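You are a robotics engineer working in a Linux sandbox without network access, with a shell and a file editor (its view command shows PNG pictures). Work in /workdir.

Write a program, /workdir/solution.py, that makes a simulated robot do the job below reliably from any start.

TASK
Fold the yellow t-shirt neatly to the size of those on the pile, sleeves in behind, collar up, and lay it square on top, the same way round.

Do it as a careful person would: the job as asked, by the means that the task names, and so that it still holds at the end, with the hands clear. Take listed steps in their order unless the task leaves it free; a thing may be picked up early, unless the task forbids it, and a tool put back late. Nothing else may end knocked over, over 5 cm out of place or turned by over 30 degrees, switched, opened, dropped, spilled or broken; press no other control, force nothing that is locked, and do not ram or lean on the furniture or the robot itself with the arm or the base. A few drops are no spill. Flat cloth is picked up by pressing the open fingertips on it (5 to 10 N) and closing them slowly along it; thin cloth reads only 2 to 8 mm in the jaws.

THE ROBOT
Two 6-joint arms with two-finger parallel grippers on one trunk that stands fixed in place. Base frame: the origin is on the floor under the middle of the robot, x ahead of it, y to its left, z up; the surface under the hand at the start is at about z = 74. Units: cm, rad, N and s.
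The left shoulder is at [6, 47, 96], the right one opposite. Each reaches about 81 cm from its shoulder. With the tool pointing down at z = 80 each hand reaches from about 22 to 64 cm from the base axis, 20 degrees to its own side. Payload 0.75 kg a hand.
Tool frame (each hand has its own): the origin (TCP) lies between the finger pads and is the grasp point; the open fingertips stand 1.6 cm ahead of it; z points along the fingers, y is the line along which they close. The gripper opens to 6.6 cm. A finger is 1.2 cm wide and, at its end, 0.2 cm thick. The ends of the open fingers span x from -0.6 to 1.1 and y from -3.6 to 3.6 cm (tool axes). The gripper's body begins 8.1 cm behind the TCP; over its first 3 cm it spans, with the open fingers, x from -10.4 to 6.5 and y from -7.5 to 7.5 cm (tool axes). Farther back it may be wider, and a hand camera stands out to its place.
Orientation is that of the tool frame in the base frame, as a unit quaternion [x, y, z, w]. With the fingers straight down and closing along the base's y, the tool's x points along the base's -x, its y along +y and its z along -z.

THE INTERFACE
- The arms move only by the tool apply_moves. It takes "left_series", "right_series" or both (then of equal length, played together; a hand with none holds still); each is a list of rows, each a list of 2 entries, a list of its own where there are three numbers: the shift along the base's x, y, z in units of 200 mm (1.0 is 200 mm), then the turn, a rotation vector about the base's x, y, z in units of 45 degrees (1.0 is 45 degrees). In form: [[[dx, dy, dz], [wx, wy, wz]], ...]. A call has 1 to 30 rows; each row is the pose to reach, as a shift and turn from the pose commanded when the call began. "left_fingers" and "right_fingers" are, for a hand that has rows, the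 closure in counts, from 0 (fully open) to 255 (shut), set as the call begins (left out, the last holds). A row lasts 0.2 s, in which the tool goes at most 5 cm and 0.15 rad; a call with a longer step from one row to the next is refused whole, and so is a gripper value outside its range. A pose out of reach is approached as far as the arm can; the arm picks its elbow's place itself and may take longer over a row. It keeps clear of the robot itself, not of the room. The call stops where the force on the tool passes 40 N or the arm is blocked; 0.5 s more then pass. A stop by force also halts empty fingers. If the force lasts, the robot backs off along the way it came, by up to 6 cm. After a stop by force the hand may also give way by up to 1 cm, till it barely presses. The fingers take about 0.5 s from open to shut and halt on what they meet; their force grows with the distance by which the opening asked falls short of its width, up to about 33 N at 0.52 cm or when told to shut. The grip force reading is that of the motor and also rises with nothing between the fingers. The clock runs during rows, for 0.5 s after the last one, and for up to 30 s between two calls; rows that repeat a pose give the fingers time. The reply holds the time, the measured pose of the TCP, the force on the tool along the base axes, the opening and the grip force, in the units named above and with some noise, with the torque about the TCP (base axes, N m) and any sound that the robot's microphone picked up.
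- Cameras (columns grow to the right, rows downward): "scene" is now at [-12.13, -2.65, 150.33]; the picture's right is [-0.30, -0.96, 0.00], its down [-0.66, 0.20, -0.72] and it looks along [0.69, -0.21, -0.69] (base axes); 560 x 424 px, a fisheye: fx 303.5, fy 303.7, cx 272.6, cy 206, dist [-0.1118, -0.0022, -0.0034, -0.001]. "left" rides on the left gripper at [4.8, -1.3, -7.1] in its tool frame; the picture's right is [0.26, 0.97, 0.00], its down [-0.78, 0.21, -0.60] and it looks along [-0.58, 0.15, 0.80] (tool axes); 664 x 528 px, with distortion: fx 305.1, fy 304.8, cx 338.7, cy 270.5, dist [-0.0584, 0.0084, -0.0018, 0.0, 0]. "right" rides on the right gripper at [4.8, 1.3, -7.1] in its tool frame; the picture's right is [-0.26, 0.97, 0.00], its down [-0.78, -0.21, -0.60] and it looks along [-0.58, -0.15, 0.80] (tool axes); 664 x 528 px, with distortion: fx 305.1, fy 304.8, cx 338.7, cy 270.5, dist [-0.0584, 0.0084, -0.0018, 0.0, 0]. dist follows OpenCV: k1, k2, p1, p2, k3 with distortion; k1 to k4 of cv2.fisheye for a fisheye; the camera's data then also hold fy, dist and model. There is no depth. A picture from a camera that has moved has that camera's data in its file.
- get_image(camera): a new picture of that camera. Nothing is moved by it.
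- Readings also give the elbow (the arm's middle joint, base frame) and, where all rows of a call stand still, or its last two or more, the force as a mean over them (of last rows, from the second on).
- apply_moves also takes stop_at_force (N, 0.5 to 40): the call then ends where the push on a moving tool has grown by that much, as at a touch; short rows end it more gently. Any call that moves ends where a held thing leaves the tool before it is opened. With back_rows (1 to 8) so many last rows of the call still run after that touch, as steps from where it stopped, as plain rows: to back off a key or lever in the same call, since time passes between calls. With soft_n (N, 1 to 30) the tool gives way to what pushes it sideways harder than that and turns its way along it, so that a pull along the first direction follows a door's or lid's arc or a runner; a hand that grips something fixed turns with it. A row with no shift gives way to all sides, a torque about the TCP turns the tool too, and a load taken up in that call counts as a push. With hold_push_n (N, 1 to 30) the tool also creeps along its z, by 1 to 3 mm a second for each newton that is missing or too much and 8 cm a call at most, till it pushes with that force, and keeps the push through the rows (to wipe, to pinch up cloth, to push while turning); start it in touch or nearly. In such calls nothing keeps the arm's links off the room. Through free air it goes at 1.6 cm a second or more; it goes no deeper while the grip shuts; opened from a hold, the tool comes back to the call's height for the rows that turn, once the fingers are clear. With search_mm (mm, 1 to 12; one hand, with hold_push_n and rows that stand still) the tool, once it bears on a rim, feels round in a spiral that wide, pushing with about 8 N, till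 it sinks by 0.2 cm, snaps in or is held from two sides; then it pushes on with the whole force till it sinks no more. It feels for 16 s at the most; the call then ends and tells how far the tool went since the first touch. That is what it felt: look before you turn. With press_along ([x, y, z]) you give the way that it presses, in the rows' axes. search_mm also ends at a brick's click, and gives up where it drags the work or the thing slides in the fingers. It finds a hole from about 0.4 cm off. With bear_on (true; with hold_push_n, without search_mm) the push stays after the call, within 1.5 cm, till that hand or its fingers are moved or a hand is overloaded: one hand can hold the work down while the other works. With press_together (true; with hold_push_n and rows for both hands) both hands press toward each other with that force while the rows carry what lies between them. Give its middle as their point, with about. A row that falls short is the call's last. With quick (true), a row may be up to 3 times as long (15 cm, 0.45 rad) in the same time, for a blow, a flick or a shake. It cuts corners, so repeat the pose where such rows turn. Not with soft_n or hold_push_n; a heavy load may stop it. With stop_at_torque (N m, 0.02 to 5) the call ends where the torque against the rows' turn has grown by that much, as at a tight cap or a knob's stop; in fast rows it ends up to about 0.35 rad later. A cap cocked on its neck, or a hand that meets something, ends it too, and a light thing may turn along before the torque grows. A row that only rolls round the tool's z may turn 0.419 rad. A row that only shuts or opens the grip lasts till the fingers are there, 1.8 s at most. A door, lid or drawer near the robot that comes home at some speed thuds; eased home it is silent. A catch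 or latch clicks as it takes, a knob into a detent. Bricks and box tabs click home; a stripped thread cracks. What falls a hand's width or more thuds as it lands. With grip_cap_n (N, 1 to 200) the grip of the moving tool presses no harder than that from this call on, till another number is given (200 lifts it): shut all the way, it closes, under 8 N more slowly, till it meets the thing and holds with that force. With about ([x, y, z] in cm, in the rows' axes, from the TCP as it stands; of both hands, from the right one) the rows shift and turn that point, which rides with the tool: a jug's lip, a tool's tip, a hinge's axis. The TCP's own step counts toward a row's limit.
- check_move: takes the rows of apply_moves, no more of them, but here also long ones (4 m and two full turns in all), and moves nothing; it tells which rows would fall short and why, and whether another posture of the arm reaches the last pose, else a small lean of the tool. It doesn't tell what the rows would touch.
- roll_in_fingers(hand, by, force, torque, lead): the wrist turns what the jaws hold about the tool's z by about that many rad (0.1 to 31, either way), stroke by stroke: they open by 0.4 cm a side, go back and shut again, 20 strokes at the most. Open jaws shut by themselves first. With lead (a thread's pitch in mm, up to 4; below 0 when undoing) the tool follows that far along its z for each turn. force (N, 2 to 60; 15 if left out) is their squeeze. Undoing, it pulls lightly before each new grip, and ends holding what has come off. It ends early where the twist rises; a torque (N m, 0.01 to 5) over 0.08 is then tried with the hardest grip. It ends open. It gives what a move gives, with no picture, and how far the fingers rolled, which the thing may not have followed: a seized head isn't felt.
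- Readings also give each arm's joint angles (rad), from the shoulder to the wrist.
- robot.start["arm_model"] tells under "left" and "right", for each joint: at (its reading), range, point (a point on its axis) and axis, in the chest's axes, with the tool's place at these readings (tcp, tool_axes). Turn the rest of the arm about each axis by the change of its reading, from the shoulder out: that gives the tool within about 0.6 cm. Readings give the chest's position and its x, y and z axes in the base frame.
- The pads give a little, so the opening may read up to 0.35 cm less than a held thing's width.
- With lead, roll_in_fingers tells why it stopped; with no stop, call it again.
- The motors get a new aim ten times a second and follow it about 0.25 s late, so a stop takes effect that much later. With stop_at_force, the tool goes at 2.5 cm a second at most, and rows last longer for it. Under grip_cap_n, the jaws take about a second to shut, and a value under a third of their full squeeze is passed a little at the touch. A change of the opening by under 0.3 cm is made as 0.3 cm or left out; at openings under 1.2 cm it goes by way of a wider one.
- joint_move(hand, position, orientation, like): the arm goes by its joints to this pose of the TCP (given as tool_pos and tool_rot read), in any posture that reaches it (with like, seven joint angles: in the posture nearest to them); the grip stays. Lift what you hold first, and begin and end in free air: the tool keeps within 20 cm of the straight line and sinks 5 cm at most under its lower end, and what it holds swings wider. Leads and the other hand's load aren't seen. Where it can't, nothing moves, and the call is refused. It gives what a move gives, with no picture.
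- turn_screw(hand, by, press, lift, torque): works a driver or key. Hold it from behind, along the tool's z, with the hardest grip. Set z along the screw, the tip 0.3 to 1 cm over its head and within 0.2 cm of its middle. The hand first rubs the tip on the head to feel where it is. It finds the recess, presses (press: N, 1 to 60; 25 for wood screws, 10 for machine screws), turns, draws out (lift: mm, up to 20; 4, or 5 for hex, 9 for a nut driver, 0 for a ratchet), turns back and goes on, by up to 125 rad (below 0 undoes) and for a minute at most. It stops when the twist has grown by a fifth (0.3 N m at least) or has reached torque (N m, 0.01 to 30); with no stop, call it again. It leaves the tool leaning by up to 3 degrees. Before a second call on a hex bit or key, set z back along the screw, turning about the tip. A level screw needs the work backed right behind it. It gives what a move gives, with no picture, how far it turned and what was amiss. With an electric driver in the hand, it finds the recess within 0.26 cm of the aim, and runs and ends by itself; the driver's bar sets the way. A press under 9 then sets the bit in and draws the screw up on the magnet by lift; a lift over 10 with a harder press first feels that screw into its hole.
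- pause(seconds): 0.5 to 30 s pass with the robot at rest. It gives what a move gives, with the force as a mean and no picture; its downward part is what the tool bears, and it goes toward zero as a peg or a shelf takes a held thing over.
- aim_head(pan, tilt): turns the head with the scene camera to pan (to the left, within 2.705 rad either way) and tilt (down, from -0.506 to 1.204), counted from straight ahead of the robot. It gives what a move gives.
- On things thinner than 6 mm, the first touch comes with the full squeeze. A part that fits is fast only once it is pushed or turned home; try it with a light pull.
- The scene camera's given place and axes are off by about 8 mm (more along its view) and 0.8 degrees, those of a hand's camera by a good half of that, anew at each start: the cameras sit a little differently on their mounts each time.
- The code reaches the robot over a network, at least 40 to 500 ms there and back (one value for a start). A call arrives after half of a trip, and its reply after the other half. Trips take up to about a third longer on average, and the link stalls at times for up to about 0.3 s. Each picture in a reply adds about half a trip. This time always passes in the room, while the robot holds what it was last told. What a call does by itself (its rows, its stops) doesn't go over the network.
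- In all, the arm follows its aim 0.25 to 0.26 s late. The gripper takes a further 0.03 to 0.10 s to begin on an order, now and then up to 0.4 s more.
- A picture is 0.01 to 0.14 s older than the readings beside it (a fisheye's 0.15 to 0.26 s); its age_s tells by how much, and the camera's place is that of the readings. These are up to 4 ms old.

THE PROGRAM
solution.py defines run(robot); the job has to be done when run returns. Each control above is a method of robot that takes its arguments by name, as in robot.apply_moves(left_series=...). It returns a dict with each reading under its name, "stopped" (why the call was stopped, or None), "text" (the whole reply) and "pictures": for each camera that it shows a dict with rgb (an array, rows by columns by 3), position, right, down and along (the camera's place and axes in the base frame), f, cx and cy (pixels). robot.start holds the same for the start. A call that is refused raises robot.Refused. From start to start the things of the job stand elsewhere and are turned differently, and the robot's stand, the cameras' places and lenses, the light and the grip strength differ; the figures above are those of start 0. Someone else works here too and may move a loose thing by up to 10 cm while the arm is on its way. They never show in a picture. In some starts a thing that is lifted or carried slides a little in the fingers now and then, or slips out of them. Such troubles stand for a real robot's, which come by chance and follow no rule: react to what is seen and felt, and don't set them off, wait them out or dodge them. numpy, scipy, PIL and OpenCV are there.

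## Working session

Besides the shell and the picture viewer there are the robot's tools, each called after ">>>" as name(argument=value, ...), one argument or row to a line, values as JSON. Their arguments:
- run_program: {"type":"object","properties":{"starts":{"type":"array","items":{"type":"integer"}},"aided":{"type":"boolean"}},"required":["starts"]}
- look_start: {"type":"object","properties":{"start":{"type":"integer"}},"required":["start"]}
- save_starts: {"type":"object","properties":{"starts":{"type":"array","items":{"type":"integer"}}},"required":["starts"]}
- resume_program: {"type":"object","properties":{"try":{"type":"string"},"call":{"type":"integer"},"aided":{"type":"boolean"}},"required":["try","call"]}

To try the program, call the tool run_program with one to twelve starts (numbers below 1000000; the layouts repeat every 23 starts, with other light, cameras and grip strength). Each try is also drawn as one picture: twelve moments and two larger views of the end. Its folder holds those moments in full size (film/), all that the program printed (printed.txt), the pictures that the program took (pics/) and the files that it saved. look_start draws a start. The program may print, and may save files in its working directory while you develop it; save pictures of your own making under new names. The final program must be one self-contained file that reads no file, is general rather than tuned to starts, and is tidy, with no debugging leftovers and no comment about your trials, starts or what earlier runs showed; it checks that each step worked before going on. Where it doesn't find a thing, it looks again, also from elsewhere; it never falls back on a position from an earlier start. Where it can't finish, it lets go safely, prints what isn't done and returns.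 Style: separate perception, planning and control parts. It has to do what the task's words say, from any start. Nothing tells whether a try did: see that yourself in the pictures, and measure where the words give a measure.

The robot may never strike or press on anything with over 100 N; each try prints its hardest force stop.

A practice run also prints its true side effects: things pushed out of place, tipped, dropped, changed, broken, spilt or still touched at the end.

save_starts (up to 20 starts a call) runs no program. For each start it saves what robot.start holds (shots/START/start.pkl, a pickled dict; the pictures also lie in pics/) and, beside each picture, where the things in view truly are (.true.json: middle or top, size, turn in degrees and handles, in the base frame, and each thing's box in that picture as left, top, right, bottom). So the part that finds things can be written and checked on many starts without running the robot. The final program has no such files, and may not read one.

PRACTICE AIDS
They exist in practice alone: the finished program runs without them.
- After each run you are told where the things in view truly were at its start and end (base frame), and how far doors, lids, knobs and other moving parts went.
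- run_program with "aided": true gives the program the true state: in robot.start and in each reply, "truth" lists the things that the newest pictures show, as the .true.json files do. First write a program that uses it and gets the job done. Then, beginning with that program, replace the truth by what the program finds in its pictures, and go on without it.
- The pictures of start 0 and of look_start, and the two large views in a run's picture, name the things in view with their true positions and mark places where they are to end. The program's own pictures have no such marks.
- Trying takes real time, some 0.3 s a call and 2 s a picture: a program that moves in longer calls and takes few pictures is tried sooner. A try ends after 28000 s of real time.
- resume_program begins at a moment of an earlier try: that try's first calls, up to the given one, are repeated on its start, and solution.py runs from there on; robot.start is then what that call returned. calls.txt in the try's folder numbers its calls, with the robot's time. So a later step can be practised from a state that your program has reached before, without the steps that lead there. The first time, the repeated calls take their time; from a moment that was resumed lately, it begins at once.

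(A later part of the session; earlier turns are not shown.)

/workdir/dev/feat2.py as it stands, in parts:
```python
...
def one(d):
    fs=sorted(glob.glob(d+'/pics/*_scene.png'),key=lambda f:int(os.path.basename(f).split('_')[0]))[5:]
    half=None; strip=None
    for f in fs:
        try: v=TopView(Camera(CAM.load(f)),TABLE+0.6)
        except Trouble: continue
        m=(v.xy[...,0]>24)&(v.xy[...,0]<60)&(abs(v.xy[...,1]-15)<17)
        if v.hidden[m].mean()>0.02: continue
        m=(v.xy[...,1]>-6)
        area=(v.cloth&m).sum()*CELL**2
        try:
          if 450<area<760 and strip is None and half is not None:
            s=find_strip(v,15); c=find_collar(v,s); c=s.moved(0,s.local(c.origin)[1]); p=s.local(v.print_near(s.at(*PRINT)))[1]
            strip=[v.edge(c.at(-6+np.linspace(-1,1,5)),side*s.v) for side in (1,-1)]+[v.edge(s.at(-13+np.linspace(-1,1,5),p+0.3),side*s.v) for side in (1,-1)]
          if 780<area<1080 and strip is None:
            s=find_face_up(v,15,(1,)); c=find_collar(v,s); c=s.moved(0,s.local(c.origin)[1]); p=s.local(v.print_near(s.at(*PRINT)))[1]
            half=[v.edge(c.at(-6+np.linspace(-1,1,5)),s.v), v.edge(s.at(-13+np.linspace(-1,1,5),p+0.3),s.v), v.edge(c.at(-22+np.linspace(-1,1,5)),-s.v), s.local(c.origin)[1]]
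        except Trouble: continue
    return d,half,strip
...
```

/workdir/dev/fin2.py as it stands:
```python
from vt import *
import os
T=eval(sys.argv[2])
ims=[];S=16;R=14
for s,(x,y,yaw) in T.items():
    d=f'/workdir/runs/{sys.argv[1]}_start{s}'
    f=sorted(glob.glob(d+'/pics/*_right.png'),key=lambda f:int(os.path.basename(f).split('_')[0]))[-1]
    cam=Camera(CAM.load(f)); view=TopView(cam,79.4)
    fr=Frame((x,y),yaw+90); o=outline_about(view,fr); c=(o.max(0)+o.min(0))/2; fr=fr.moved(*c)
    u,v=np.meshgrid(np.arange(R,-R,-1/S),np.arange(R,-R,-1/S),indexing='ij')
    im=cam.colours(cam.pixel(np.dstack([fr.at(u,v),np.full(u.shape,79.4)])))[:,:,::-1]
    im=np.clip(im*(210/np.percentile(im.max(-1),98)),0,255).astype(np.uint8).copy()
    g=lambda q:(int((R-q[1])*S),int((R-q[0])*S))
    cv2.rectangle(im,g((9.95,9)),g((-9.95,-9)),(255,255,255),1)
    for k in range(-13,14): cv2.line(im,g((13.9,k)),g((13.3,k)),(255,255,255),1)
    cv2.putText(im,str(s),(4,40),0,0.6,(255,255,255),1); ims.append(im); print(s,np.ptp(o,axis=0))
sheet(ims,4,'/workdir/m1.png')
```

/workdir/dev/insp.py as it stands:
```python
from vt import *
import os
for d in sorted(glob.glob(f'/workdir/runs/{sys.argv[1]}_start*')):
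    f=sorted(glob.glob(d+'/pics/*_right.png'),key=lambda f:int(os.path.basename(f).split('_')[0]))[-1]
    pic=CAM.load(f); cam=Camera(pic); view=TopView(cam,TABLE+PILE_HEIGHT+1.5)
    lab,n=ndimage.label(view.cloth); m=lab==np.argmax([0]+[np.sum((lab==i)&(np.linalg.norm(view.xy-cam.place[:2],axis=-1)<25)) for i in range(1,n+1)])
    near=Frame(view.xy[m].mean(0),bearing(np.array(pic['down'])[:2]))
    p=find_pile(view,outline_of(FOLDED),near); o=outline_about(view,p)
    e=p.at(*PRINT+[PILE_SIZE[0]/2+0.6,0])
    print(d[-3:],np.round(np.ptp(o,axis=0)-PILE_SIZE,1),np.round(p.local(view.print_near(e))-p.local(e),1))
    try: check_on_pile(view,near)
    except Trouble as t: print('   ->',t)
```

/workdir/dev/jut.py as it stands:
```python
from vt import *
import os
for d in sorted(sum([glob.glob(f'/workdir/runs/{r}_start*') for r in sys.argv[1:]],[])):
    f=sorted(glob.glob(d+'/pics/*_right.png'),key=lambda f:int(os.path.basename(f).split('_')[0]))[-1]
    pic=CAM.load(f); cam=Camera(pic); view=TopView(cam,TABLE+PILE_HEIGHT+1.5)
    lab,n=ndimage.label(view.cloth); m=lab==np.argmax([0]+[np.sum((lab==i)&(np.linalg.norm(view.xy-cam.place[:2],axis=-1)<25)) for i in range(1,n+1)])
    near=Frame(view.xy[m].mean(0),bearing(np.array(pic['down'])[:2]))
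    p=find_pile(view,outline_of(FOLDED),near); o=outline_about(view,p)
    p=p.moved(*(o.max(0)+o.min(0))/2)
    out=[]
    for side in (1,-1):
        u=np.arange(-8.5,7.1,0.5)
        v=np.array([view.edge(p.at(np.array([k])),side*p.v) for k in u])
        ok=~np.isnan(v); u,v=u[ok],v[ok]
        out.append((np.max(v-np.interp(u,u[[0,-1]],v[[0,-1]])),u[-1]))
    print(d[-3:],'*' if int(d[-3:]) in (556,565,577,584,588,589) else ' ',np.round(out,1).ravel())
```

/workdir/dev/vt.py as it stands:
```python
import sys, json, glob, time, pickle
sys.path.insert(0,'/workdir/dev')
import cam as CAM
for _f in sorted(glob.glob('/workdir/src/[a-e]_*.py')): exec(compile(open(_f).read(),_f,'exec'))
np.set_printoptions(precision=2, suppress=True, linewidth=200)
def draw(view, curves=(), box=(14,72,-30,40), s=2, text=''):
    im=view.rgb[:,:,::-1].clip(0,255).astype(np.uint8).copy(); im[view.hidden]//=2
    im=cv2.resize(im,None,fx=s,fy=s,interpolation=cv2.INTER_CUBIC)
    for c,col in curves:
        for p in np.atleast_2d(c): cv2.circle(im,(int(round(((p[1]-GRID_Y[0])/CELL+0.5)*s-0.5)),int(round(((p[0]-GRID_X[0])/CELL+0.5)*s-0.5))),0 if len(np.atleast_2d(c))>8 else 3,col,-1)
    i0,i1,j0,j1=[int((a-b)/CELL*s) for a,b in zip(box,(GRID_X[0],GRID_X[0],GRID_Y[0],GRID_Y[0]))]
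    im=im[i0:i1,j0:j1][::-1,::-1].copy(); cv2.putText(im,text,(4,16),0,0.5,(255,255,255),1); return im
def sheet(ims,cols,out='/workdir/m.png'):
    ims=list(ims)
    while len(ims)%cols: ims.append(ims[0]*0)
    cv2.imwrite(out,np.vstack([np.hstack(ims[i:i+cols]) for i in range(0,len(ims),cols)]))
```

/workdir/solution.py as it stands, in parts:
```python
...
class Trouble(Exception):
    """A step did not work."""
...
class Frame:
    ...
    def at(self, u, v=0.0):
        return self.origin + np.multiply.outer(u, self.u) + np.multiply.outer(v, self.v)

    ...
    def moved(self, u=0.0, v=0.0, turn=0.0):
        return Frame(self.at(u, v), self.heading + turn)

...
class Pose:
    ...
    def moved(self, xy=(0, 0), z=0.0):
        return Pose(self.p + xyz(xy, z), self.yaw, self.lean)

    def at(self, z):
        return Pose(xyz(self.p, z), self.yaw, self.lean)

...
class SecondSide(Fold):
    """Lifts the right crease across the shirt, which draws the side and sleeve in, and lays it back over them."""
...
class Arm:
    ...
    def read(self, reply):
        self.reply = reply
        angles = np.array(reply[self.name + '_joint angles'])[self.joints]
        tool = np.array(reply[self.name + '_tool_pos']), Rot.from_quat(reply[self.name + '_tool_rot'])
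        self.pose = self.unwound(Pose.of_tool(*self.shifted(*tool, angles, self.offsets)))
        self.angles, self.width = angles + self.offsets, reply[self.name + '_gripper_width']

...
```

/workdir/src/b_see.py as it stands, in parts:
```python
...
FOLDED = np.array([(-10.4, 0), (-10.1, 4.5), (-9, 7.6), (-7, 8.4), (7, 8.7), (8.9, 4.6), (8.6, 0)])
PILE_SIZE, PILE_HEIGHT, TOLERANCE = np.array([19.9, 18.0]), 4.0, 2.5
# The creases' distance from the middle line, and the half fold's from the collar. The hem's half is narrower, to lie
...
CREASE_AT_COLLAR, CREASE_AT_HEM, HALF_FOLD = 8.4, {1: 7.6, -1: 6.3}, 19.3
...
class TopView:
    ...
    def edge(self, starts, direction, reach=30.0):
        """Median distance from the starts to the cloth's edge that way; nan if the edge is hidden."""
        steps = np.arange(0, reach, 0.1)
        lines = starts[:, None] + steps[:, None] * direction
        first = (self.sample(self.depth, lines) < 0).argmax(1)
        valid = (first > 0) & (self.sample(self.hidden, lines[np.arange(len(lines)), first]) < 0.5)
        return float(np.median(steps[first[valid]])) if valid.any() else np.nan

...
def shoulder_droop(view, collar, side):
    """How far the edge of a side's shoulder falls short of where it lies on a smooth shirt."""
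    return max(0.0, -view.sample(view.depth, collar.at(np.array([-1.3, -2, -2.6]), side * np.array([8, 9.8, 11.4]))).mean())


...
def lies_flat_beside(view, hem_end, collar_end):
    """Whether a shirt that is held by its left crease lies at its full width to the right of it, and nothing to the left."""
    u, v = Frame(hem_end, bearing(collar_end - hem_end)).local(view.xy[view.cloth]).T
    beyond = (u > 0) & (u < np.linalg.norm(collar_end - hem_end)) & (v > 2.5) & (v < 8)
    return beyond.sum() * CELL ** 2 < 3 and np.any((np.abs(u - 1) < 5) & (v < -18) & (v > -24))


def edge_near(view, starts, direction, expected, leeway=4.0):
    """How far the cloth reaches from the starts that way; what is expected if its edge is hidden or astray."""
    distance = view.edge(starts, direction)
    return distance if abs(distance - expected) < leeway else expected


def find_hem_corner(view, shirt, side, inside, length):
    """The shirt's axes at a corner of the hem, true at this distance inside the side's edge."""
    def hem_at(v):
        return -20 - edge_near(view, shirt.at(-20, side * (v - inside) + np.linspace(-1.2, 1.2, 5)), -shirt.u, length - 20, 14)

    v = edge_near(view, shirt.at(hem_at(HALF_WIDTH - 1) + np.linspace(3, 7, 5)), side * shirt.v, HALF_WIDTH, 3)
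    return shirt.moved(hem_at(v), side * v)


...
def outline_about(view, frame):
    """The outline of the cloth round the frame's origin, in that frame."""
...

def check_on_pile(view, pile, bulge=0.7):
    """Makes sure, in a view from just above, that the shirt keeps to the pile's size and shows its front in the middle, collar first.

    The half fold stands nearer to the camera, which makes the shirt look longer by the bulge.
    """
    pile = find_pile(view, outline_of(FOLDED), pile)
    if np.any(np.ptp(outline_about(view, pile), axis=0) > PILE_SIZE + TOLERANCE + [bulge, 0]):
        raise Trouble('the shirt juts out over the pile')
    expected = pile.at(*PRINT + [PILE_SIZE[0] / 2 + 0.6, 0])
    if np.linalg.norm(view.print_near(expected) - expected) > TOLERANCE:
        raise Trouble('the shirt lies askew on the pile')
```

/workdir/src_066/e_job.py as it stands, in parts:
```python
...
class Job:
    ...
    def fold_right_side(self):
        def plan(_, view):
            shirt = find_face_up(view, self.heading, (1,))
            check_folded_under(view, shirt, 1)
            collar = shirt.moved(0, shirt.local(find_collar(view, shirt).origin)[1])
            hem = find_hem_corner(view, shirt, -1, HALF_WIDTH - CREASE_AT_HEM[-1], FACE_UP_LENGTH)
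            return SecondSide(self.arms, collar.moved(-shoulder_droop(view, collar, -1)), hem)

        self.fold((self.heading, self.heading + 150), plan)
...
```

```bash
cd /workdir; diff -r src src_066 && echo backup_ok; python - <<'E'
import re
def sub(path,a,b):
    s=open(path).read(); assert s.count(a)==1,(path,a,s.count(a)); open(path,'w').write(s.replace(a,b))
sub('src/b_see.py',"PILE_SIZE, PILE_HEIGHT, TOLERANCE = np.array([19.9, 18.0]), 4.0, 2.5","PILE_SIZE, PILE_HEIGHT, TOLERANCE, MOST_JUT = np.array([19.9, 18.0]), 4.0, 2.5, 1.5")
sub('src/b_see.py',"(v < -18) & (v > -24)","(v < -19) & (v > -24)")
sub('src/b_see.py','''def find_hem_corner(''','''def left_half_shortfall(view, collar):
    """How much narrower than planned the chest has come out to the left of the collar's middle."""
    width = edge_near(view, collar.at(np.linspace(-11, -5, 7)), collar.v, CREASE_AT_COLLAR)
    return float(np.clip(CREASE_AT_COLLAR + 0.1 - width, 0, 1.3))


def find_hem_corner(''')
sub('src/b_see.py','''def check_on_pile(''','''def jut_at_side(view, middle, side):
    """How far cloth sticks out beyond the straight line between the two ends of a folded shirt's side."""
    u = np.arange(-8.5, 7.1, 0.5)
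    v = np.array([view.edge(start[None], side * middle.v) for start in middle.at(u)])
    u, v = u[~np.isnan(v)], v[~np.isnan(v)]
    return np.max(v - np.interp(u, u[[0, -1]], v[[0, -1]])) if len(u) else 0.0


def check_on_pile(''')
sub('src/b_see.py','''    if np.any(np.ptp(outline_about(view, pile), axis=0) > PILE_SIZE + TOLERANCE + [bulge, 0]):
        raise Trouble('the shirt juts out over the pile')
''','''    outline = outline_about(view, pile)
    if np.any(np.ptp(outline, axis=0) > PILE_SIZE + TOLERANCE + [bulge, 0]):
        raise Trouble('the shirt juts out over the pile')
    if max(jut_at_side(view, pile.moved(*(outline.max(0) + outline.min(0)) / 2), side) for side in (1, -1)) > MOST_JUT:
        raise Trouble('a corner sticks out at the side')
''')
sub('src/e_job.py','''            return SecondSide(self.arms, collar.moved(-shoulder_droop(view, collar, -1)), hem)
''','''            wider = left_half_shortfall(view, collar)       # made up on the right, so that the chest covers the hem's half
            return SecondSide(self.arms, collar.moved(-shoulder_droop(view, collar, -1) - 0.3 * wider, -wider), hem)
''')
E
cat src/[a-e]_*.py > solution.py; python -c "import solution"; python dev/insp.py 054 | grep -B1 -e '->'; python dev/insp.py 064 | grep -B1 -e '->';  python dev/insp.py 065 | grep -B1 -e '->'; python dev/insp.py 066 | grep -B1 -e '->'
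sed -e 's/s.local(c.origin)\[1\]\]$/left_half_shortfall(v,c)]/' dev/feat2.py > dev/feat3.py; python dev/feat3.py 065 066 | head -24; cp -r src src_067; python dev/fin.py 064
```

```text
backup_ok
556 [1.4 3. ] [ 0.  -0.2]
   -> the shirt juts out over the pile
565 [1.2 1.5] [-0.2  0.3]
   -> a corner sticks out at the side
--
571 [0.1 0.3] [0.1 0.4]
   -> a corner sticks out at the side
577 [ 1.5 -0.3] [-0.3  0.6]
   -> a corner sticks out at the side
588 [2. 2.] [-0.3  1. ]
   -> a corner sticks out at the side
589 [1.8 1.7] [-0.1  0.9]
   -> a corner sticks out at the side
575   [ 8.9  8.3 13.9  0. ] [9.1 8.5 8.5 7.9] 17.6
576   [ 8.2  8.1 14.3  0.3] [7.5 8.1 7.7 7.4] 15.6
577 * [ 6.8  7.4 14.9  1.3] [6.8 7.3 7.1 7.1] 14.1
578   [ 8.6  8.4 14.   0. ] [9.3 8.5 8.5 7.7] 17.8
579   [ 8.5  8.7 14.5  0.1] [8.9 8.9 8.7 8. ] 17.8
580   [ 8.6  8.1 13.4  0. ] [8.9 7.9 8.3 7.4] 16.8
581   [ 8.2  8.5 14.6  0.4] [7.1 8.7 8.5 7. ] 15.8
583   [ 7.1  7.5 15.2  1.3] [6.6 8.3 7.5 6.7] 14.9
584 * [ 9.   8.6 14.6  0. ] [9.2 7.5 9.  6.9] 16.7
585   [ 9.   9.1 14.2  0. ] [9.5 7.7 8.9 6.8] 17.2
586   [ 8.5  8.6 13.9  0.1] [8.3 8.6 8.9 7.2] 16.9
587   [ 8.   7.8 14.6  0.6] [7.5 7.4 7.4 6.6] 14.9
588 * [ 8.   7.8 15.   0.8] [8.1 8.5 8.1 7.5] 16.6
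589 * [ 7.4  6.3 13.6  1.2] [7.  7.4 6.8 7.8] 14.4
590   [ 8.5  7.9 13.7  0. ] [7.5 9.7 7.7 8.3] 17.2
591   [ 8.5  8.5 14.2  0.4] [7.6 9.  8.1 7.4] 16.6
592   [ 8.6  7.6 13.5  0. ] [7.3 8.  7.2 7.2] 15.3
593   [ 7.7  8.1 14.3  1.1] [7.8 6.8 7.8 6.4] 14.6
594   [ 9.2  8.4 13.9  0. ] [9.8 8.1 9.3 7.1] 17.9
595   [ 7.8  7.8 13.9  0.8] [7.4 8.5 7.7 7.2] 15.9
596   [ 8.5  8.5 13.3  0.1] [9.1 8.8 9.1 7.3] 17.9
597   [ 8.1  7.9 14.9  0.6] [8.7 8.4 8.5 7.5] 17.1
598   [ 8.8  8.7 14.2  0. ] [7.7 9.2 8.8 7. ] 16.9
599   [ 8.6  8.3 14.7  0. ] [7.3 7.5 7.4 6.9] 14.8
```

View /workdir/m.png

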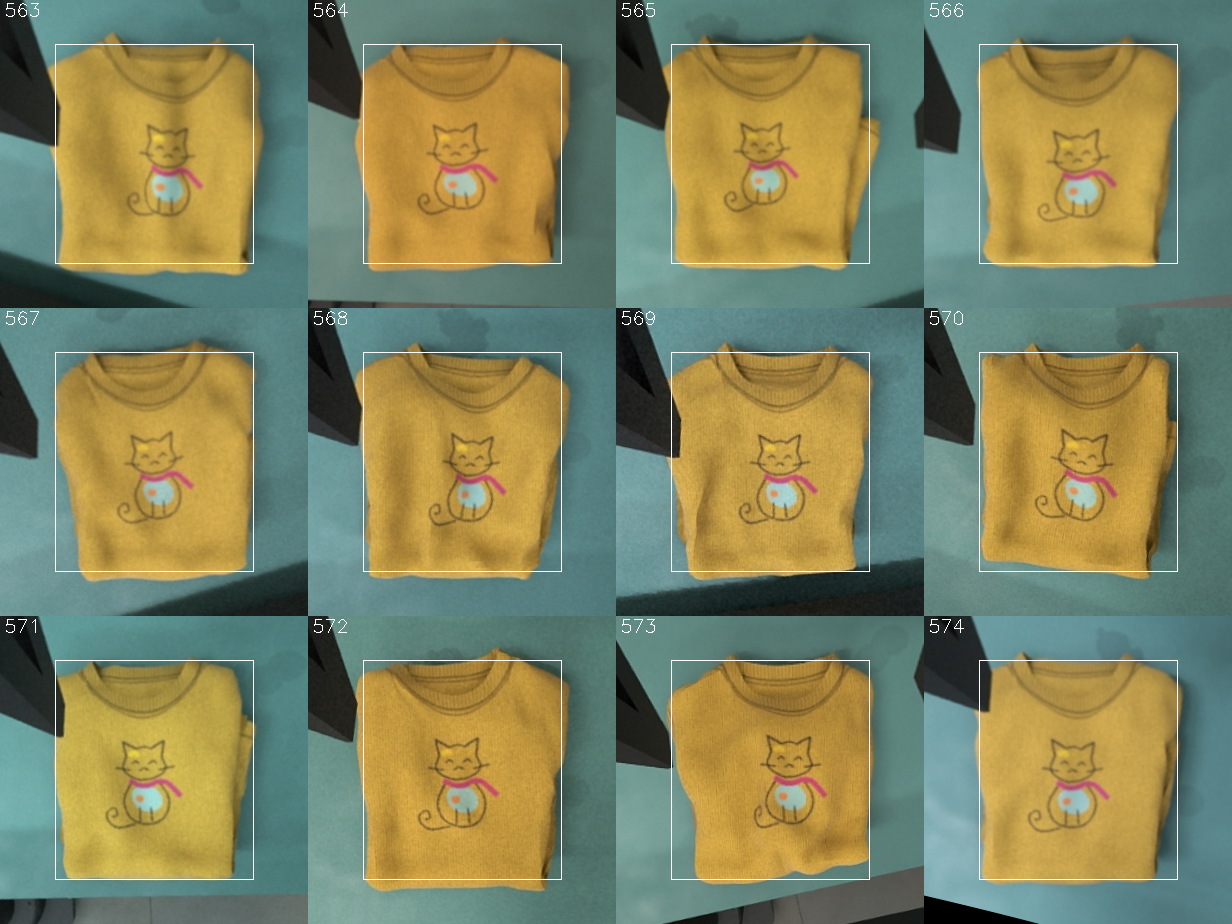

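>>> run_program(
  starts=[600,601,602,603,604,605,606,607,608,609,610,611],
)

```text
start 600: the program ran to its end; ended at 229 s after 129 calls; force stops 0; side effects: none; picture: runs/067_start600/film.png
truly, at the start (base frame, cm): yellow t-shirt middle [50.6, 9.0, 74.2], its own corners (two of the hem, then the upper outer ends) [[30.1, -6.1, 74.2], [30.1, 24.1, 74.3], [60.7, 32.0, 74.3], [60.7, -14.0, 74.3]], the middle of its top edge [68.6, 9.0, 74.2], 100% lying open; folded yellow t-shirt middle [44.1, -27.0, 77.0], turned -72.0 degrees; folded yellow t-shirt middle [44.8, -27.1, 75.0], turned -74.0 degrees
truly, at the end (base frame, cm): yellow t-shirt middle [42.5, -27.3, 79.5], its own corners (two of the hem, then the upper outer ends) [[48.2, -21.9, 78.6], [50.9, -30.9, 78.2], [45.9, -22.6, 80.4], [49.6, -25.2, 79.2]], the middle of its top edge [52.4, -25.7, 78.2], 29% lying open; folded yellow t-shirt middle [43.2, -27.3, 77.0], turned -72.0 degrees; folded yellow t-shirt middle [43.8, -25.8, 75.0], turned -68.0 degrees

start 601: the program ran to its end; ended at 244 s after 130 calls; force stops 0; side effects: none; picture: runs/067_start601/film.png
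truly, at the start (base frame, cm): yellow t-shirt middle [45.6, -6.0, 74.2], its own corners (two of the hem, then the upper outer ends) [[25.1, -21.1, 74.2], [25.1, 9.1, 74.3], [55.7, 17.0, 74.3], [55.7, -29.0, 74.3]], the middle of its top edge [63.6, -6.0, 74.2], 100% lying open; folded yellow t-shirt middle [41.4, -41.6, 77.0], turned -72.0 degrees; folded yellow t-shirt middle [42.2, -41.7, 75.0], turned -75.0 degrees
truly, at the end (base frame, cm): yellow t-shirt middle [39.5, -41.4, 79.3], its own corners (two of the hem, then the upper outer ends) [[44.0, -35.2, 78.5], [47.1, -45.1, 78.8], [45.6, -37.9, 79.2], [46.1, -42.4, 79.0]], the middle of its top edge [49.6, -38.6, 78.3], 30% lying open; folded yellow t-shirt middle [40.7, -41.6, 77.0], turned -74.0 degrees; folded yellow t-shirt middle [40.9, -40.1, 75.0], turned -73.0 degrees

start 602: the program ran to its end; ended at 280 s after 147 calls; force stops 0; side effects: none; picture: runs/067_start602/film.png
truly, at the start (base frame, cm): yellow t-shirt middle [45.6, -6.0, 74.2], its own corners (two of the hem, then the upper outer ends) [[25.1, -21.1, 74.2], [25.1, 9.1, 74.3], [55.7, 17.0, 74.3], [55.7, -29.0, 74.3]], the middle of its top edge [63.6, -6.0, 74.2], 100% lying open; folded yellow t-shirt middle [35.7, -41.7, 77.0], turned -95.0 degrees; folded yellow t-shirt middle [36.2, -42.4, 75.0], turned -97.0 degrees
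truly, at the end (base frame, cm): yellow t-shirt middle [33.5, -42.8, 79.5], its own corners (two of the hem, then the upper outer ends) [[39.4, -33.8, 79.0], [39.3, -47.1, 78.8], [40.9, -41.0, 78.4], [36.6, -43.8, 78.8]], the middle of its top edge [44.4, -43.5, 78.2], 30% lying open; folded yellow t-shirt middle [34.4, -41.9, 77.0], turned -90.0 degrees; folded yellow t-shirt middle [35.3, -41.2, 75.0], turned -90.0 degrees

start 603: the program ran to its end; ended at 197 s after 99 calls; force stops 0; side effects: none; picture: runs/067_start603/film.png
truly, at the start (base frame, cm): yellow t-shirt middle [45.6, 9.0, 74.2], its own corners (two of the hem, then the upper outer ends) [[25.1, -6.1, 74.2], [25.1, 24.1, 74.3], [55.7, 32.0, 74.3], [55.7, -14.0, 74.3]], the middle of its top edge [63.6, 9.0, 74.2], 100% lying open; folded yellow t-shirt middle [39.4, -26.5, 77.0], turned -60.0 degrees; folded yellow t-shirt middle [40.1, -26.8, 75.0], turned -63.0 degrees
truly, at the end (base frame, cm): yellow t-shirt middle [39.6, -27.9, 79.5], its own corners (two of the hem, then the upper outer ends) [[43.0, -21.5, 78.7], [46.2, -30.5, 79.1], [46.1, -24.2, 78.4], [45.1, -27.4, 78.7]], the middle of its top edge [49.6, -24.0, 77.3], 30% lying open; folded yellow t-shirt middle [39.6, -27.6, 77.0], turned -68.0 degrees; folded yellow t-shirt middle [39.9, -26.5, 75.0], turned -68.0 degrees

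start 604: the program ran to its end; ended at 239 s after 137 calls; force stops 0; side effects: none; picture: runs/067_start604/film.png
truly, at the start (base frame, cm): yellow t-shirt middle [45.6, 4.0, 74.2], its own corners (two of the hem, then the upper outer ends) [[25.1, -11.1, 74.2], [25.1, 19.1, 74.3], [55.7, 27.0, 74.3], [55.7, -19.0, 74.3]], the middle of its top edge [63.6, 4.0, 74.2], 100% lying open; folded yellow t-shirt middle [36.8, -29.3, 77.0], turned -95.0 degrees; folded yellow t-shirt middle [37.2, -30.0, 75.0], turned -98.0 degrees
truly, at the end (base frame, cm): yellow t-shirt middle [35.6, -31.6, 79.3], its own corners (two of the hem, then the upper outer ends) [[42.8, -28.4, 80.6], [39.9, -41.3, 76.7], [42.0, -30.2, 79.7], [41.0, -31.6, 79.2]], the middle of its top edge [45.3, -32.9, 78.2], 31% lying open; folded yellow t-shirt middle [36.9, -30.2, 77.0], turned -95.0 degrees; folded yellow t-shirt middle [37.5, -29.5, 75.0], turned -95.0 degrees

start 605: the program ran to its end; ended at 294 s after 154 calls; force stops 0; side effects: none; picture: runs/067_start605/film.png
truly, at the start (base frame, cm): yellow t-shirt middle [40.6, -1.0, 74.2], its own corners (two of the hem, then the upper outer ends) [[20.1, -16.1, 74.2], [20.1, 14.1, 74.3], [50.7, 22.0, 74.3], [50.7, -24.0, 74.3]], the middle of its top edge [58.6, -1.0, 74.2], 100% lying open; folded yellow t-shirt middle [28.9, -31.0, 77.0], turned -90.0 degrees; folded yellow t-shirt middle [29.5, -31.7, 75.0], turned -93.0 degrees
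truly, at the end (base frame, cm): yellow t-shirt middle [30.5, -31.7, 79.5], its own corners (two of the hem, then the upper outer ends) [[37.6, -28.7, 79.0], [36.8, -35.9, 79.1], [38.0, -29.5, 79.5], [36.1, -32.3, 78.4]], the middle of its top edge [40.6, -32.2, 78.2], 29% lying open; folded yellow t-shirt middle [31.6, -31.1, 77.0], turned -92.0 degrees; folded yellow t-shirt middle [31.9, -30.3, 75.0], turned -92.0 degrees

start 606: the program ran to its end; ended at 295 s after 143 calls; force stops 0; side effects: none; picture: runs/067_start606/film.png
truly, at the start (base frame, cm): yellow t-shirt middle [50.5, 13.2, 74.2], its own corners (two of the hem, then the upper outer ends) [[30.0, -1.9, 74.2], [29.9, 28.2, 74.2], [60.5, 36.3, 74.3], [60.7, -9.8, 74.3]], the middle of its top edge [68.5, 13.3, 74.2], 100% lying open; folded yellow t-shirt middle [49.7, -25.7, 77.0], turned -83.0 degrees; folded yellow t-shirt middle [50.4, -26.0, 75.0], turned -86.0 degrees
truly, at the end (base frame, cm): yellow t-shirt middle [47.4, -27.3, 79.3], its own corners (two of the hem, then the upper outer ends) [[54.7, -18.8, 77.0], [52.1, -33.0, 79.9], [54.5, -24.3, 78.7], [53.1, -29.5, 78.5]], the middle of its top edge [57.9, -27.4, 78.0], 30% lying open; folded yellow t-shirt middle [47.8, -28.0, 77.0], turned -91.0 degrees; folded yellow t-shirt middle [49.4, -26.5, 75.0], turned -85.0 degrees

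start 607: the program ran to its end; ended at 203 s after 119 calls; force stops 0; side effects: none; picture: runs/067_start607/film.png
truly, at the start (base frame, cm): yellow t-shirt middle [45.6, 4.0, 74.2], its own corners (two of the hem, then the upper outer ends) [[25.1, -11.1, 74.2], [25.1, 19.1, 74.3], [55.7, 27.0, 74.3], [55.7, -19.0, 74.3]], the middle of its top edge [63.6, 4.0, 74.2], 100% lying open; folded yellow t-shirt middle [39.4, -30.7, 77.0], turned -120.0 degrees; folded yellow t-shirt middle [39.0, -31.4, 75.0], turned -122.0 degrees
truly, at the end (base frame, cm): yellow t-shirt middle [36.8, -32.0, 79.5], its own corners (two of the hem, then the upper outer ends) [[45.2, -31.6, 78.6], [38.5, -40.4, 78.6], [43.8, -33.0, 80.0], [41.1, -34.6, 78.9]], the middle of its top edge [45.7, -37.4, 78.3], 30% lying open; folded yellow t-shirt middle [38.2, -31.9, 77.0], turned -115.0 degrees; folded yellow t-shirt middle [38.5, -31.6, 75.0], turned -115.0 degrees

start 608: the program ran to its end; ended at 188 s after 109 calls; force stops 0; side effects: none; picture: runs/067_start608/film.png
truly, at the start (base frame, cm): yellow t-shirt middle [41.4, 14.4, 74.2], its own corners (two of the hem, then the upper outer ends) [[20.1, 0.5, 74.2], [21.8, 30.5, 74.2], [52.8, 36.8, 74.3], [50.2, -9.2, 74.3]], the middle of its top edge [59.4, 13.4, 74.2], 100% lying open; folded yellow t-shirt middle [34.7, -26.8, 77.0], turned -81.0 degrees; folded yellow t-shirt middle [35.4, -27.0, 75.0], turned -83.0 degrees
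truly, at the end (base frame, cm): yellow t-shirt middle [33.3, -28.5, 79.5], its own corners (two of the hem, then the upper outer ends) [[37.2, -23.1, 78.9], [38.5, -30.7, 78.5], [40.1, -24.4, 79.0], [39.5, -29.7, 78.8]], the middle of its top edge [44.3, -27.4, 78.2], 29% lying open; folded yellow t-shirt middle [34.9, -28.0, 77.0], turned -80.0 degrees; folded yellow t-shirt middle [35.4, -26.9, 75.0], turned -80.0 degrees

start 609: the program ran to its end; ended at 297 s after 146 calls; force stops 0; side effects: none; picture: runs/067_start609/film.png
truly, at the start (base frame, cm): yellow t-shirt middle [40.0, 14.1, 74.2], its own corners (two of the hem, then the upper outer ends) [[18.9, -0.1, 74.2], [20.1, 29.9, 74.3], [51.0, 36.7, 74.3], [49.2, -9.3, 74.3]], the middle of its top edge [58.0, 13.4, 74.2], 100% lying open; folded yellow t-shirt middle [31.2, -26.0, 77.0], turned -78.0 degrees; folded yellow t-shirt middle [31.9, -26.2, 75.0], turned -81.0 degrees
truly, at the end (base frame, cm): yellow t-shirt middle [31.8, -26.2, 79.4], its own corners (two of the hem, then the upper outer ends) [[37.0, -20.8, 78.9], [39.8, -28.5, 78.6], [36.9, -21.7, 79.9], [37.7, -25.7, 78.6]], the middle of its top edge [41.9, -23.4, 78.1], 30% lying open; folded yellow t-shirt middle [32.1, -25.1, 77.0], turned -71.0 degrees; folded yellow t-shirt middle [33.1, -24.9, 75.0], turned -78.0 degrees
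Not done: making the shirt lie neat and square (a corner sticks out at the side).

start 610: the program ran to its end; ended at 272 s after 155 calls; force stops 0; side effects: none; picture: runs/067_start610/film.png
truly, at the start (base frame, cm): yellow t-shirt middle [45.6, -11.0, 74.2], its own corners (two of the hem, then the upper outer ends) [[25.1, -26.1, 74.2], [25.1, 4.1, 74.3], [55.7, 12.0, 74.3], [55.7, -34.0, 74.3]], the middle of its top edge [63.6, -11.0, 74.2], 100% lying open; folded yellow t-shirt middle [35.1, -45.9, 77.0], turned -90.0 degrees; folded yellow t-shirt middle [35.7, -46.5, 75.0], turned -93.0 degrees
truly, at the end (base frame, cm): yellow t-shirt middle [32.8, -45.5, 79.7], its own corners (two of the hem, then the upper outer ends) [[39.1, -40.4, 79.4], [41.3, -50.0, 79.2], [38.0, -42.3, 80.6], [37.5, -44.4, 79.1]], the middle of its top edge [41.6, -45.7, 78.5], 27% lying open; folded yellow t-shirt middle [33.8, -45.4, 77.0], turned -87.0 degrees; folded yellow t-shirt middle [34.4, -44.4, 75.0], turned -87.0 degrees

start 611: the program ran to its end; ended at 209 s after 113 calls; force stops 0; side effects: none; picture: runs/067_start611/film.png
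truly, at the start (base frame, cm): yellow t-shirt middle [40.6, 9.0, 74.2], its own corners (two of the hem, then the upper outer ends) [[20.1, -6.1, 74.2], [20.1, 24.1, 74.3], [50.7, 32.0, 74.3], [50.7, -14.0, 74.3]], the middle of its top edge [58.6, 9.0, 74.2], 100% lying open; folded yellow t-shirt middle [39.4, -27.5, 77.0], turned -100.0 degrees; folded yellow t-shirt middle [39.7, -28.3, 75.0], turned -103.0 degrees
truly, at the end (base frame, cm): yellow t-shirt middle [38.2, -28.3, 79.4], its own corners (two of the hem, then the upper outer ends) [[45.3, -23.6, 78.5], [41.8, -34.6, 78.6], [46.0, -25.9, 79.4], [43.7, -30.5, 78.2]], the middle of its top edge [48.9, -31.5, 77.6], 31% lying open; folded yellow t-shirt middle [38.7, -29.3, 77.0], turned -107.0 degrees; folded yellow t-shirt middle [39.5, -28.3, 75.0], turned -102.0 degrees
```

```bash
cd /workdir; python dev/insp.py 067; python dev/jut.py 067; python dev/fin.py 067; python dev/feat3.py 067 | head -12; python dev/feat.py 067
```

```text
600 [0.6 1.2] [-0.8  0. ]
601 [1.2 0.3] [-0.3  0.6]
602 [2.1 0.3] [-0.1 -0.7]
603 [0.8 0.7] [0.3 0.1]
604 [0.7 1. ] [ 0.4 -0.5]
605 [0.9 0.5] [-0.3 -0.5]
606 [0.2 0.7] [-0.2  0.5]
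607 [0.5 1.4] [-0.5 -0.2]
608 [1.9 0.1] [-0.2 -0.9]
609 [1.3 1.3] [-0.5 -0.8]
   -> a corner sticks out at the side
610 [0.4 0.3] [-0.3 -0.6]
611 [1.5 0.3] [-0.1 -0.2]
600   [0.  2.5 0.7 7. ]
601   [0.2 2.5 0.4 7. ]
602   [0.8 7.  0.4 7. ]
603   [0.  1.5 0.8 7. ]
604   [0.4 1.5 0.5 7. ]
605   [1.1 2.  0.4 7. ]
606   [1. 7. 1. 7.]
607   [0.8 7.  0.7 7. ]
608   [0.4 1.  0.2 7. ]
609   [0.3 7.  1.8 7. ]
610   [1.2 7.  0.4 7. ]
611   [0.2 2.  1.1 7. ]
601   [ 8.2  7.8 13.6  0.6] [8.4 8.7 7.6 8. ] 17.1
602   [ 7.6  8.4 15.1  0.9] [7.6 8.8 8.2 7.3] 16.4
603   [ 7.9  7.8 13.7  0.7] [7.4 9.2 8.2 7.4] 16.6
604   [ 8.9  8.4 14.   0. ] [9.5 7.8 9.1 7.2] 17.3
605   [ 8.6  8.2 14.5  0.1] [8.5 8.5 8.5 7.2] 17.0
607   [ 8.3  7.7 14.2  0.6] [8.7 8.9 8.3 7.9] 17.6
608   [ 8.8  8.3 14.6  0. ] [9.  8.6 8.6 7.7] 17.6
609   [ 7.7  8.  14.6  0.9] [7.5 9.9 8.5 7.8] 17.4
610   [ 9.7  9.1 13.5  0. ] [8.6 8.7 9.1 7.4] 17.3
611   [ 8.4  8.9 14.1  0.1] [8.8 8.  9.2 6.6] 16.8
[ 8.41  8.26 14.19  0.39  8.4   8.71  8.53  7.45 17.11] [0.6  0.44 0.49 0.36 0.66 0.56 0.47 0.4  0.39]
[[ 1.    0.61 -0.49 -0.87  0.72 -0.52  0.6  -0.17  0.47]
600   None
601   [20.6 21.6 20.8] [8.5 7.8 7.7 7.3 6.6] [8.5 7.8 7.7 7.3 7.9] [38.4 38.6 38.3]
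602   [22.1 22.2 21.6] [8.2 7.8 7.6 7.4 6.8] [8.2 7.7 7.7 7.4 7.6] [37.1 37.8 38. ]
603   [21.3 21.5 21.3] [8.3 7.7 7.5 7.6 7.1] [8.3 7.9 7.6 6.9 6.5] [37.8 37.6 36.9]
604   [22.3 22.  21.4] [8.6 8.1 7.8 7.5 6. ] [8.8 8.2 7.8 8.  8. ] [37.9 39.1 38.4]
605   [21.7 21.5 21.3] [8.5 7.8 7.4 6.7 6. ] [8.5 8.  7.3 6.8 6.5] [38.1 38.4 37.7]
606   None
607   [21.3 21.6 21.5] [8.8 8.  7.6 7.  6.5] [8.9 8.2 7.7 7.6 7.7] [38.6 38.1 37.9]
608   [22.7 22.8 22. ] [8.8 8.  7.8 8.1 7.7] [8.8 8.5 7.8 7.3 6.8] [38.8 38.8 38.6]
609   [21.6 21.9 22.1] [8.7 8.2 7.9 7.3 6.2] [8.6 8.2 7.8 7.2 8. ] [39.1 39.1 38.2]
610   [22.8 22.8 21.5] [8.6 8.2 8.1 7.8 6.1] [8.5 8.4 8.1 7.9 7.9] [38.1 40.  39.8]
611   [21.9 22.4 22.2] [8.4 8.1 7.9 7.6 7.2] [8.4 7.7 7.8 7.7 7.9] [38.1 37.3 37.1]
```

View /workdir/m.png

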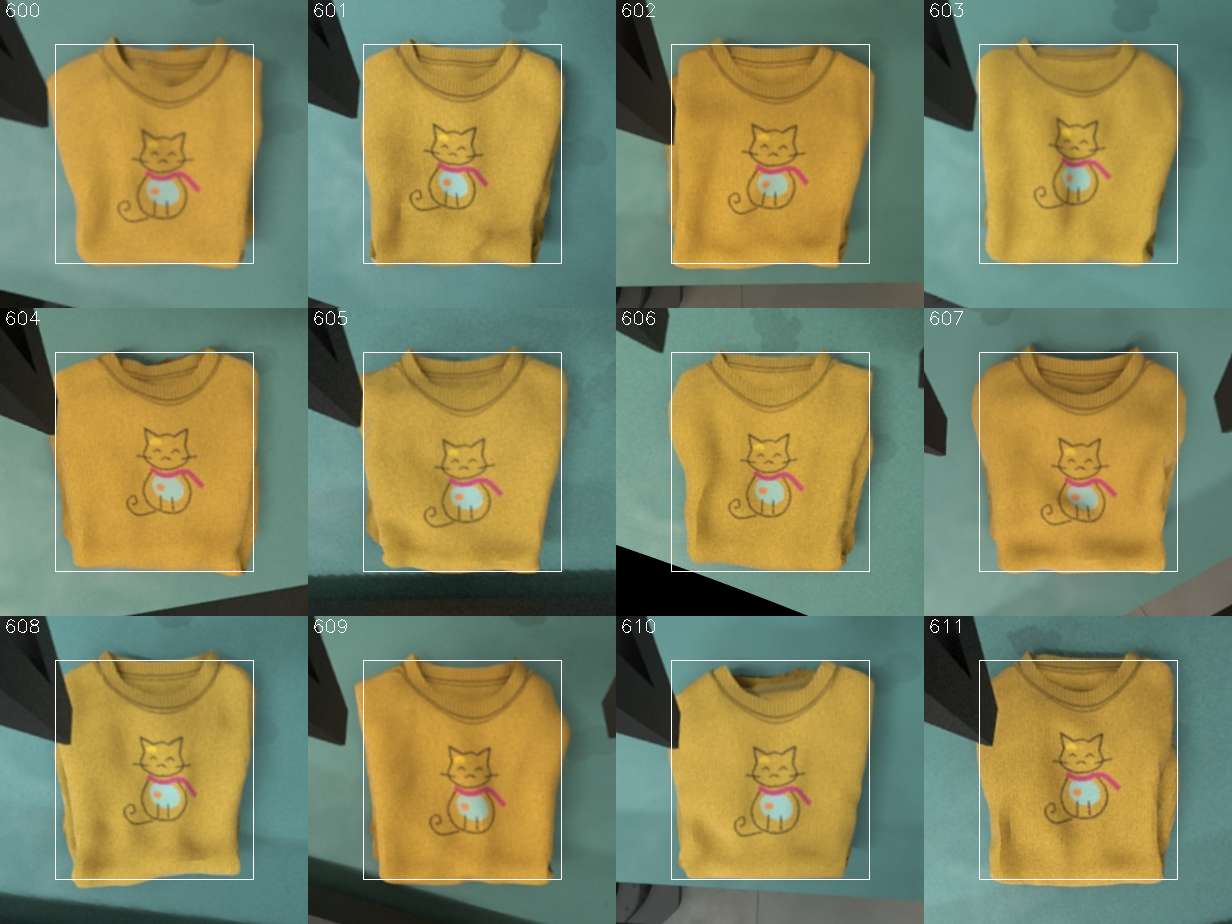

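```bash
cd /workdir; ls runs/067_start604 runs/067_start604/film; python - <<'E'
import cv2
for s in (604,606,609):
    im=cv2.imread(f'/workdir/runs/067_start{s}/film.png'); print(im.shape)
E
python dev/fin2.py 067 "{604:(36.9,-30.2,-95),606:(47.8,-28.0,-91),609:(32.1,-25.1,-71),611:(38.7,-29.3,-107)}"
```

```text
runs/067_start604:
calls.txt
film
film.png
pics
printed.txt
solution.py

runs/067_start604/film:
00_0s.png
01_11s.png
02_32s.png
03_48s.png
04_69s.png
05_90s.png
06_108s.png
07_129s.png
08_156s.png
09_182s.png
10_218s.png
11_239s.png
(1000, 1280, 3)
(1000, 1280, 3)
(1000, 1280, 3)
604 [21.13 19.29]
606 [20.41 18.93]
609 [21.88 19.22]
611 [22.22 18.79]
```

View /workdir/runs/067_start604/film.png

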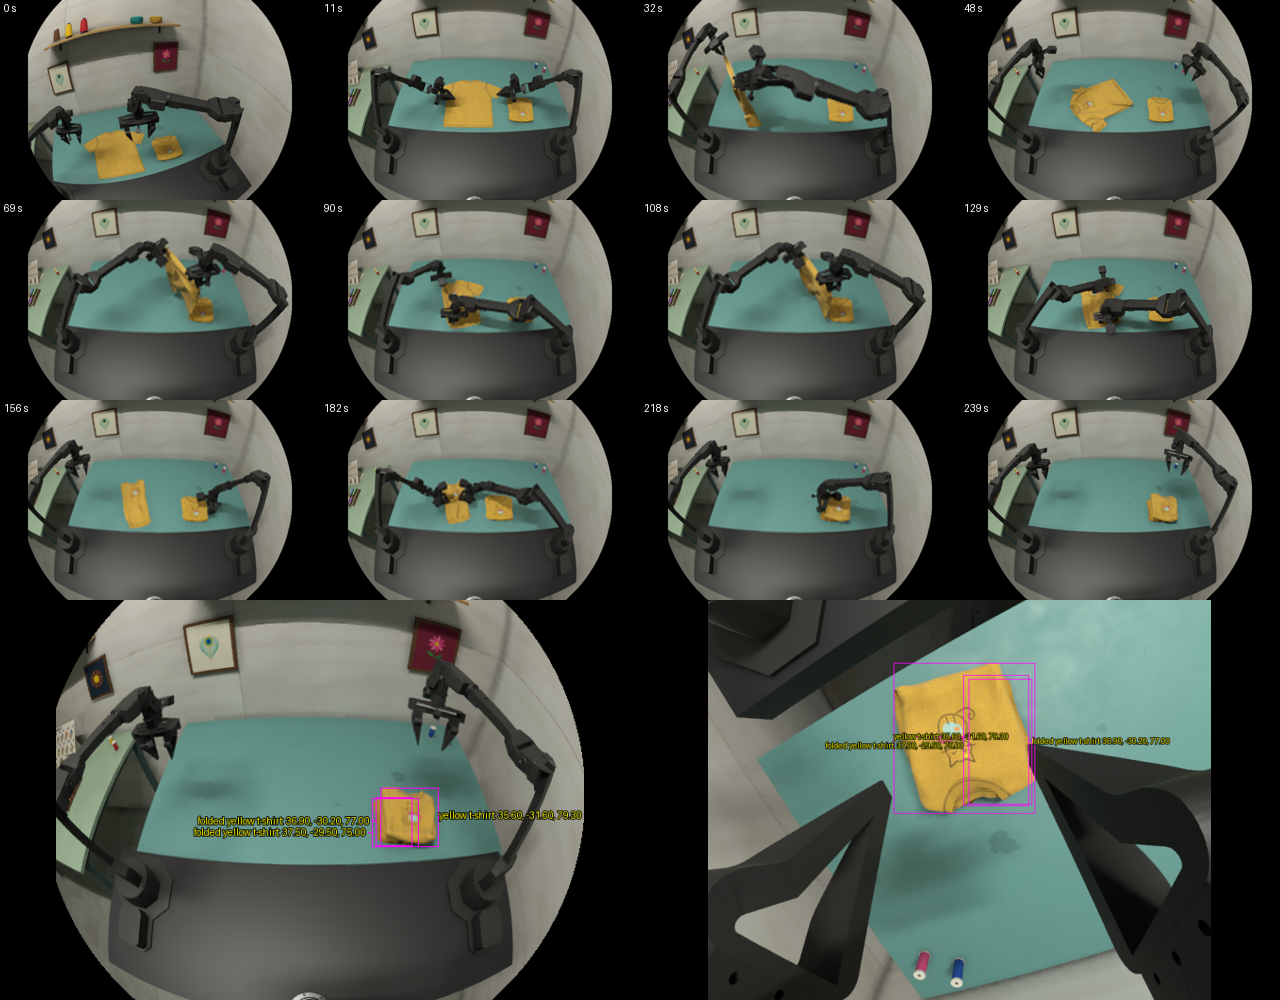

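View /workdir/m1.png

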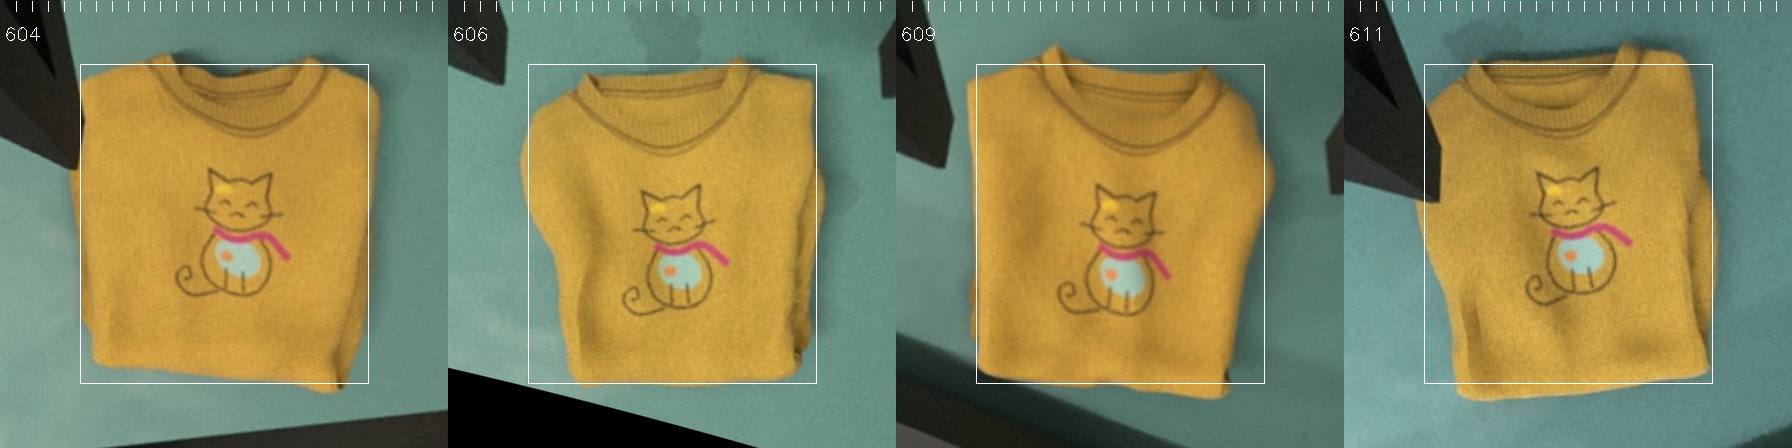

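```bash
cd /workdir; cmp solution.py runs/067_start611/solution.py && echo identical; grep -n "open(\|truth\|imwrite\|print(\|pickle\|json" solution.py; head -c 1500 runs/067_start602/calls.txt; echo; sed -n 20,30p runs/067_start602/calls.txt | cut -c1-260; python -m pyflakes solution.py 2>&1 | head
```

```text
identical
1138:                print(f'Not done: {", ".join(name for name, _ in steps[i:])} ({trouble}).')
1 1.4 s aim_head
2 5.0 s apply_moves
3 5.3 s get_image
4 7.8 s apply_moves
5 8.0 s get_image
6 10.0 s apply_moves
7 10.4 s get_image
8 13.0 s apply_moves
9 13.3 s get_image
10 16.7 s apply_moves
11 16.9 s get_image
12 20.9 s apply_moves
13 21.2 s get_image
14 23.3 s apply_moves
15 25.3 s apply_moves
16 26.7 s apply_moves
17 27.9 s apply_moves
18 29.3 s apply_moves
19 31.1 s apply_moves
20 33.0 s apply_moves
21 34.4 s apply_moves
22 36.3 s apply_moves
23 41.2 s apply_moves
24 43.8 s apply_moves
25 46.7 s apply_moves
26 49.5 s apply_moves
27 52.1 s apply_moves
28 53.8 s apply_moves
29 54.1 s get_image
30 55.3 s apply_moves
31 57.1 s apply_moves
32 61.1 s apply_moves
33 61.4 s get_image
34 66.3 s apply_moves
35 66.6 s get_image
36 69.1 s apply_moves
37 71.2 s apply_moves
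38 73.0 s apply_moves
39 75.0 s apply_moves
40 77.0 s apply_moves
41 79.4 s apply_moves
42 82.6 s apply_moves
43 84.8 s apply_moves
44 87.2 s apply_moves
45 89.6 s apply_moves
46 92.2 s apply_moves
47 93.6 s apply_moves
48 94.0 s get_image
49 95.5 s apply_moves
50 98.1 s apply_moves
51 100.7 s apply_moves
52 103.1 s apply_moves
53 105.7 s apply_moves
54 107.1 s apply_moves
55 107.4 s get_image
56 109.0 s apply_moves
57 111.6 s apply_moves
58 114.2 s apply_moves
59 116.6 s apply_moves
60 119.2 s apply_moves
61 120.7 s apply_moves
62 121.0 s get_image
63 122.5 s apply_moves
64 125.5 s apply_moves
65 128.2 s apply_moves
66 130.6 s apply_moves
67 133.3 s apply_moves
68 134.7 s apply_moves
69 136.2 s apply_moves
70 1
20 33.0 s apply_moves
21 34.4 s apply_moves
22 36.3 s apply_moves
23 41.2 s apply_moves
24 43.8 s apply_moves
25 46.7 s apply_moves
26 49.5 s apply_moves
27 52.1 s apply_moves
28 53.8 s apply_moves
29 54.1 s get_image
30 55.3 s apply_moves
python3.13: No module named pyflakes
```

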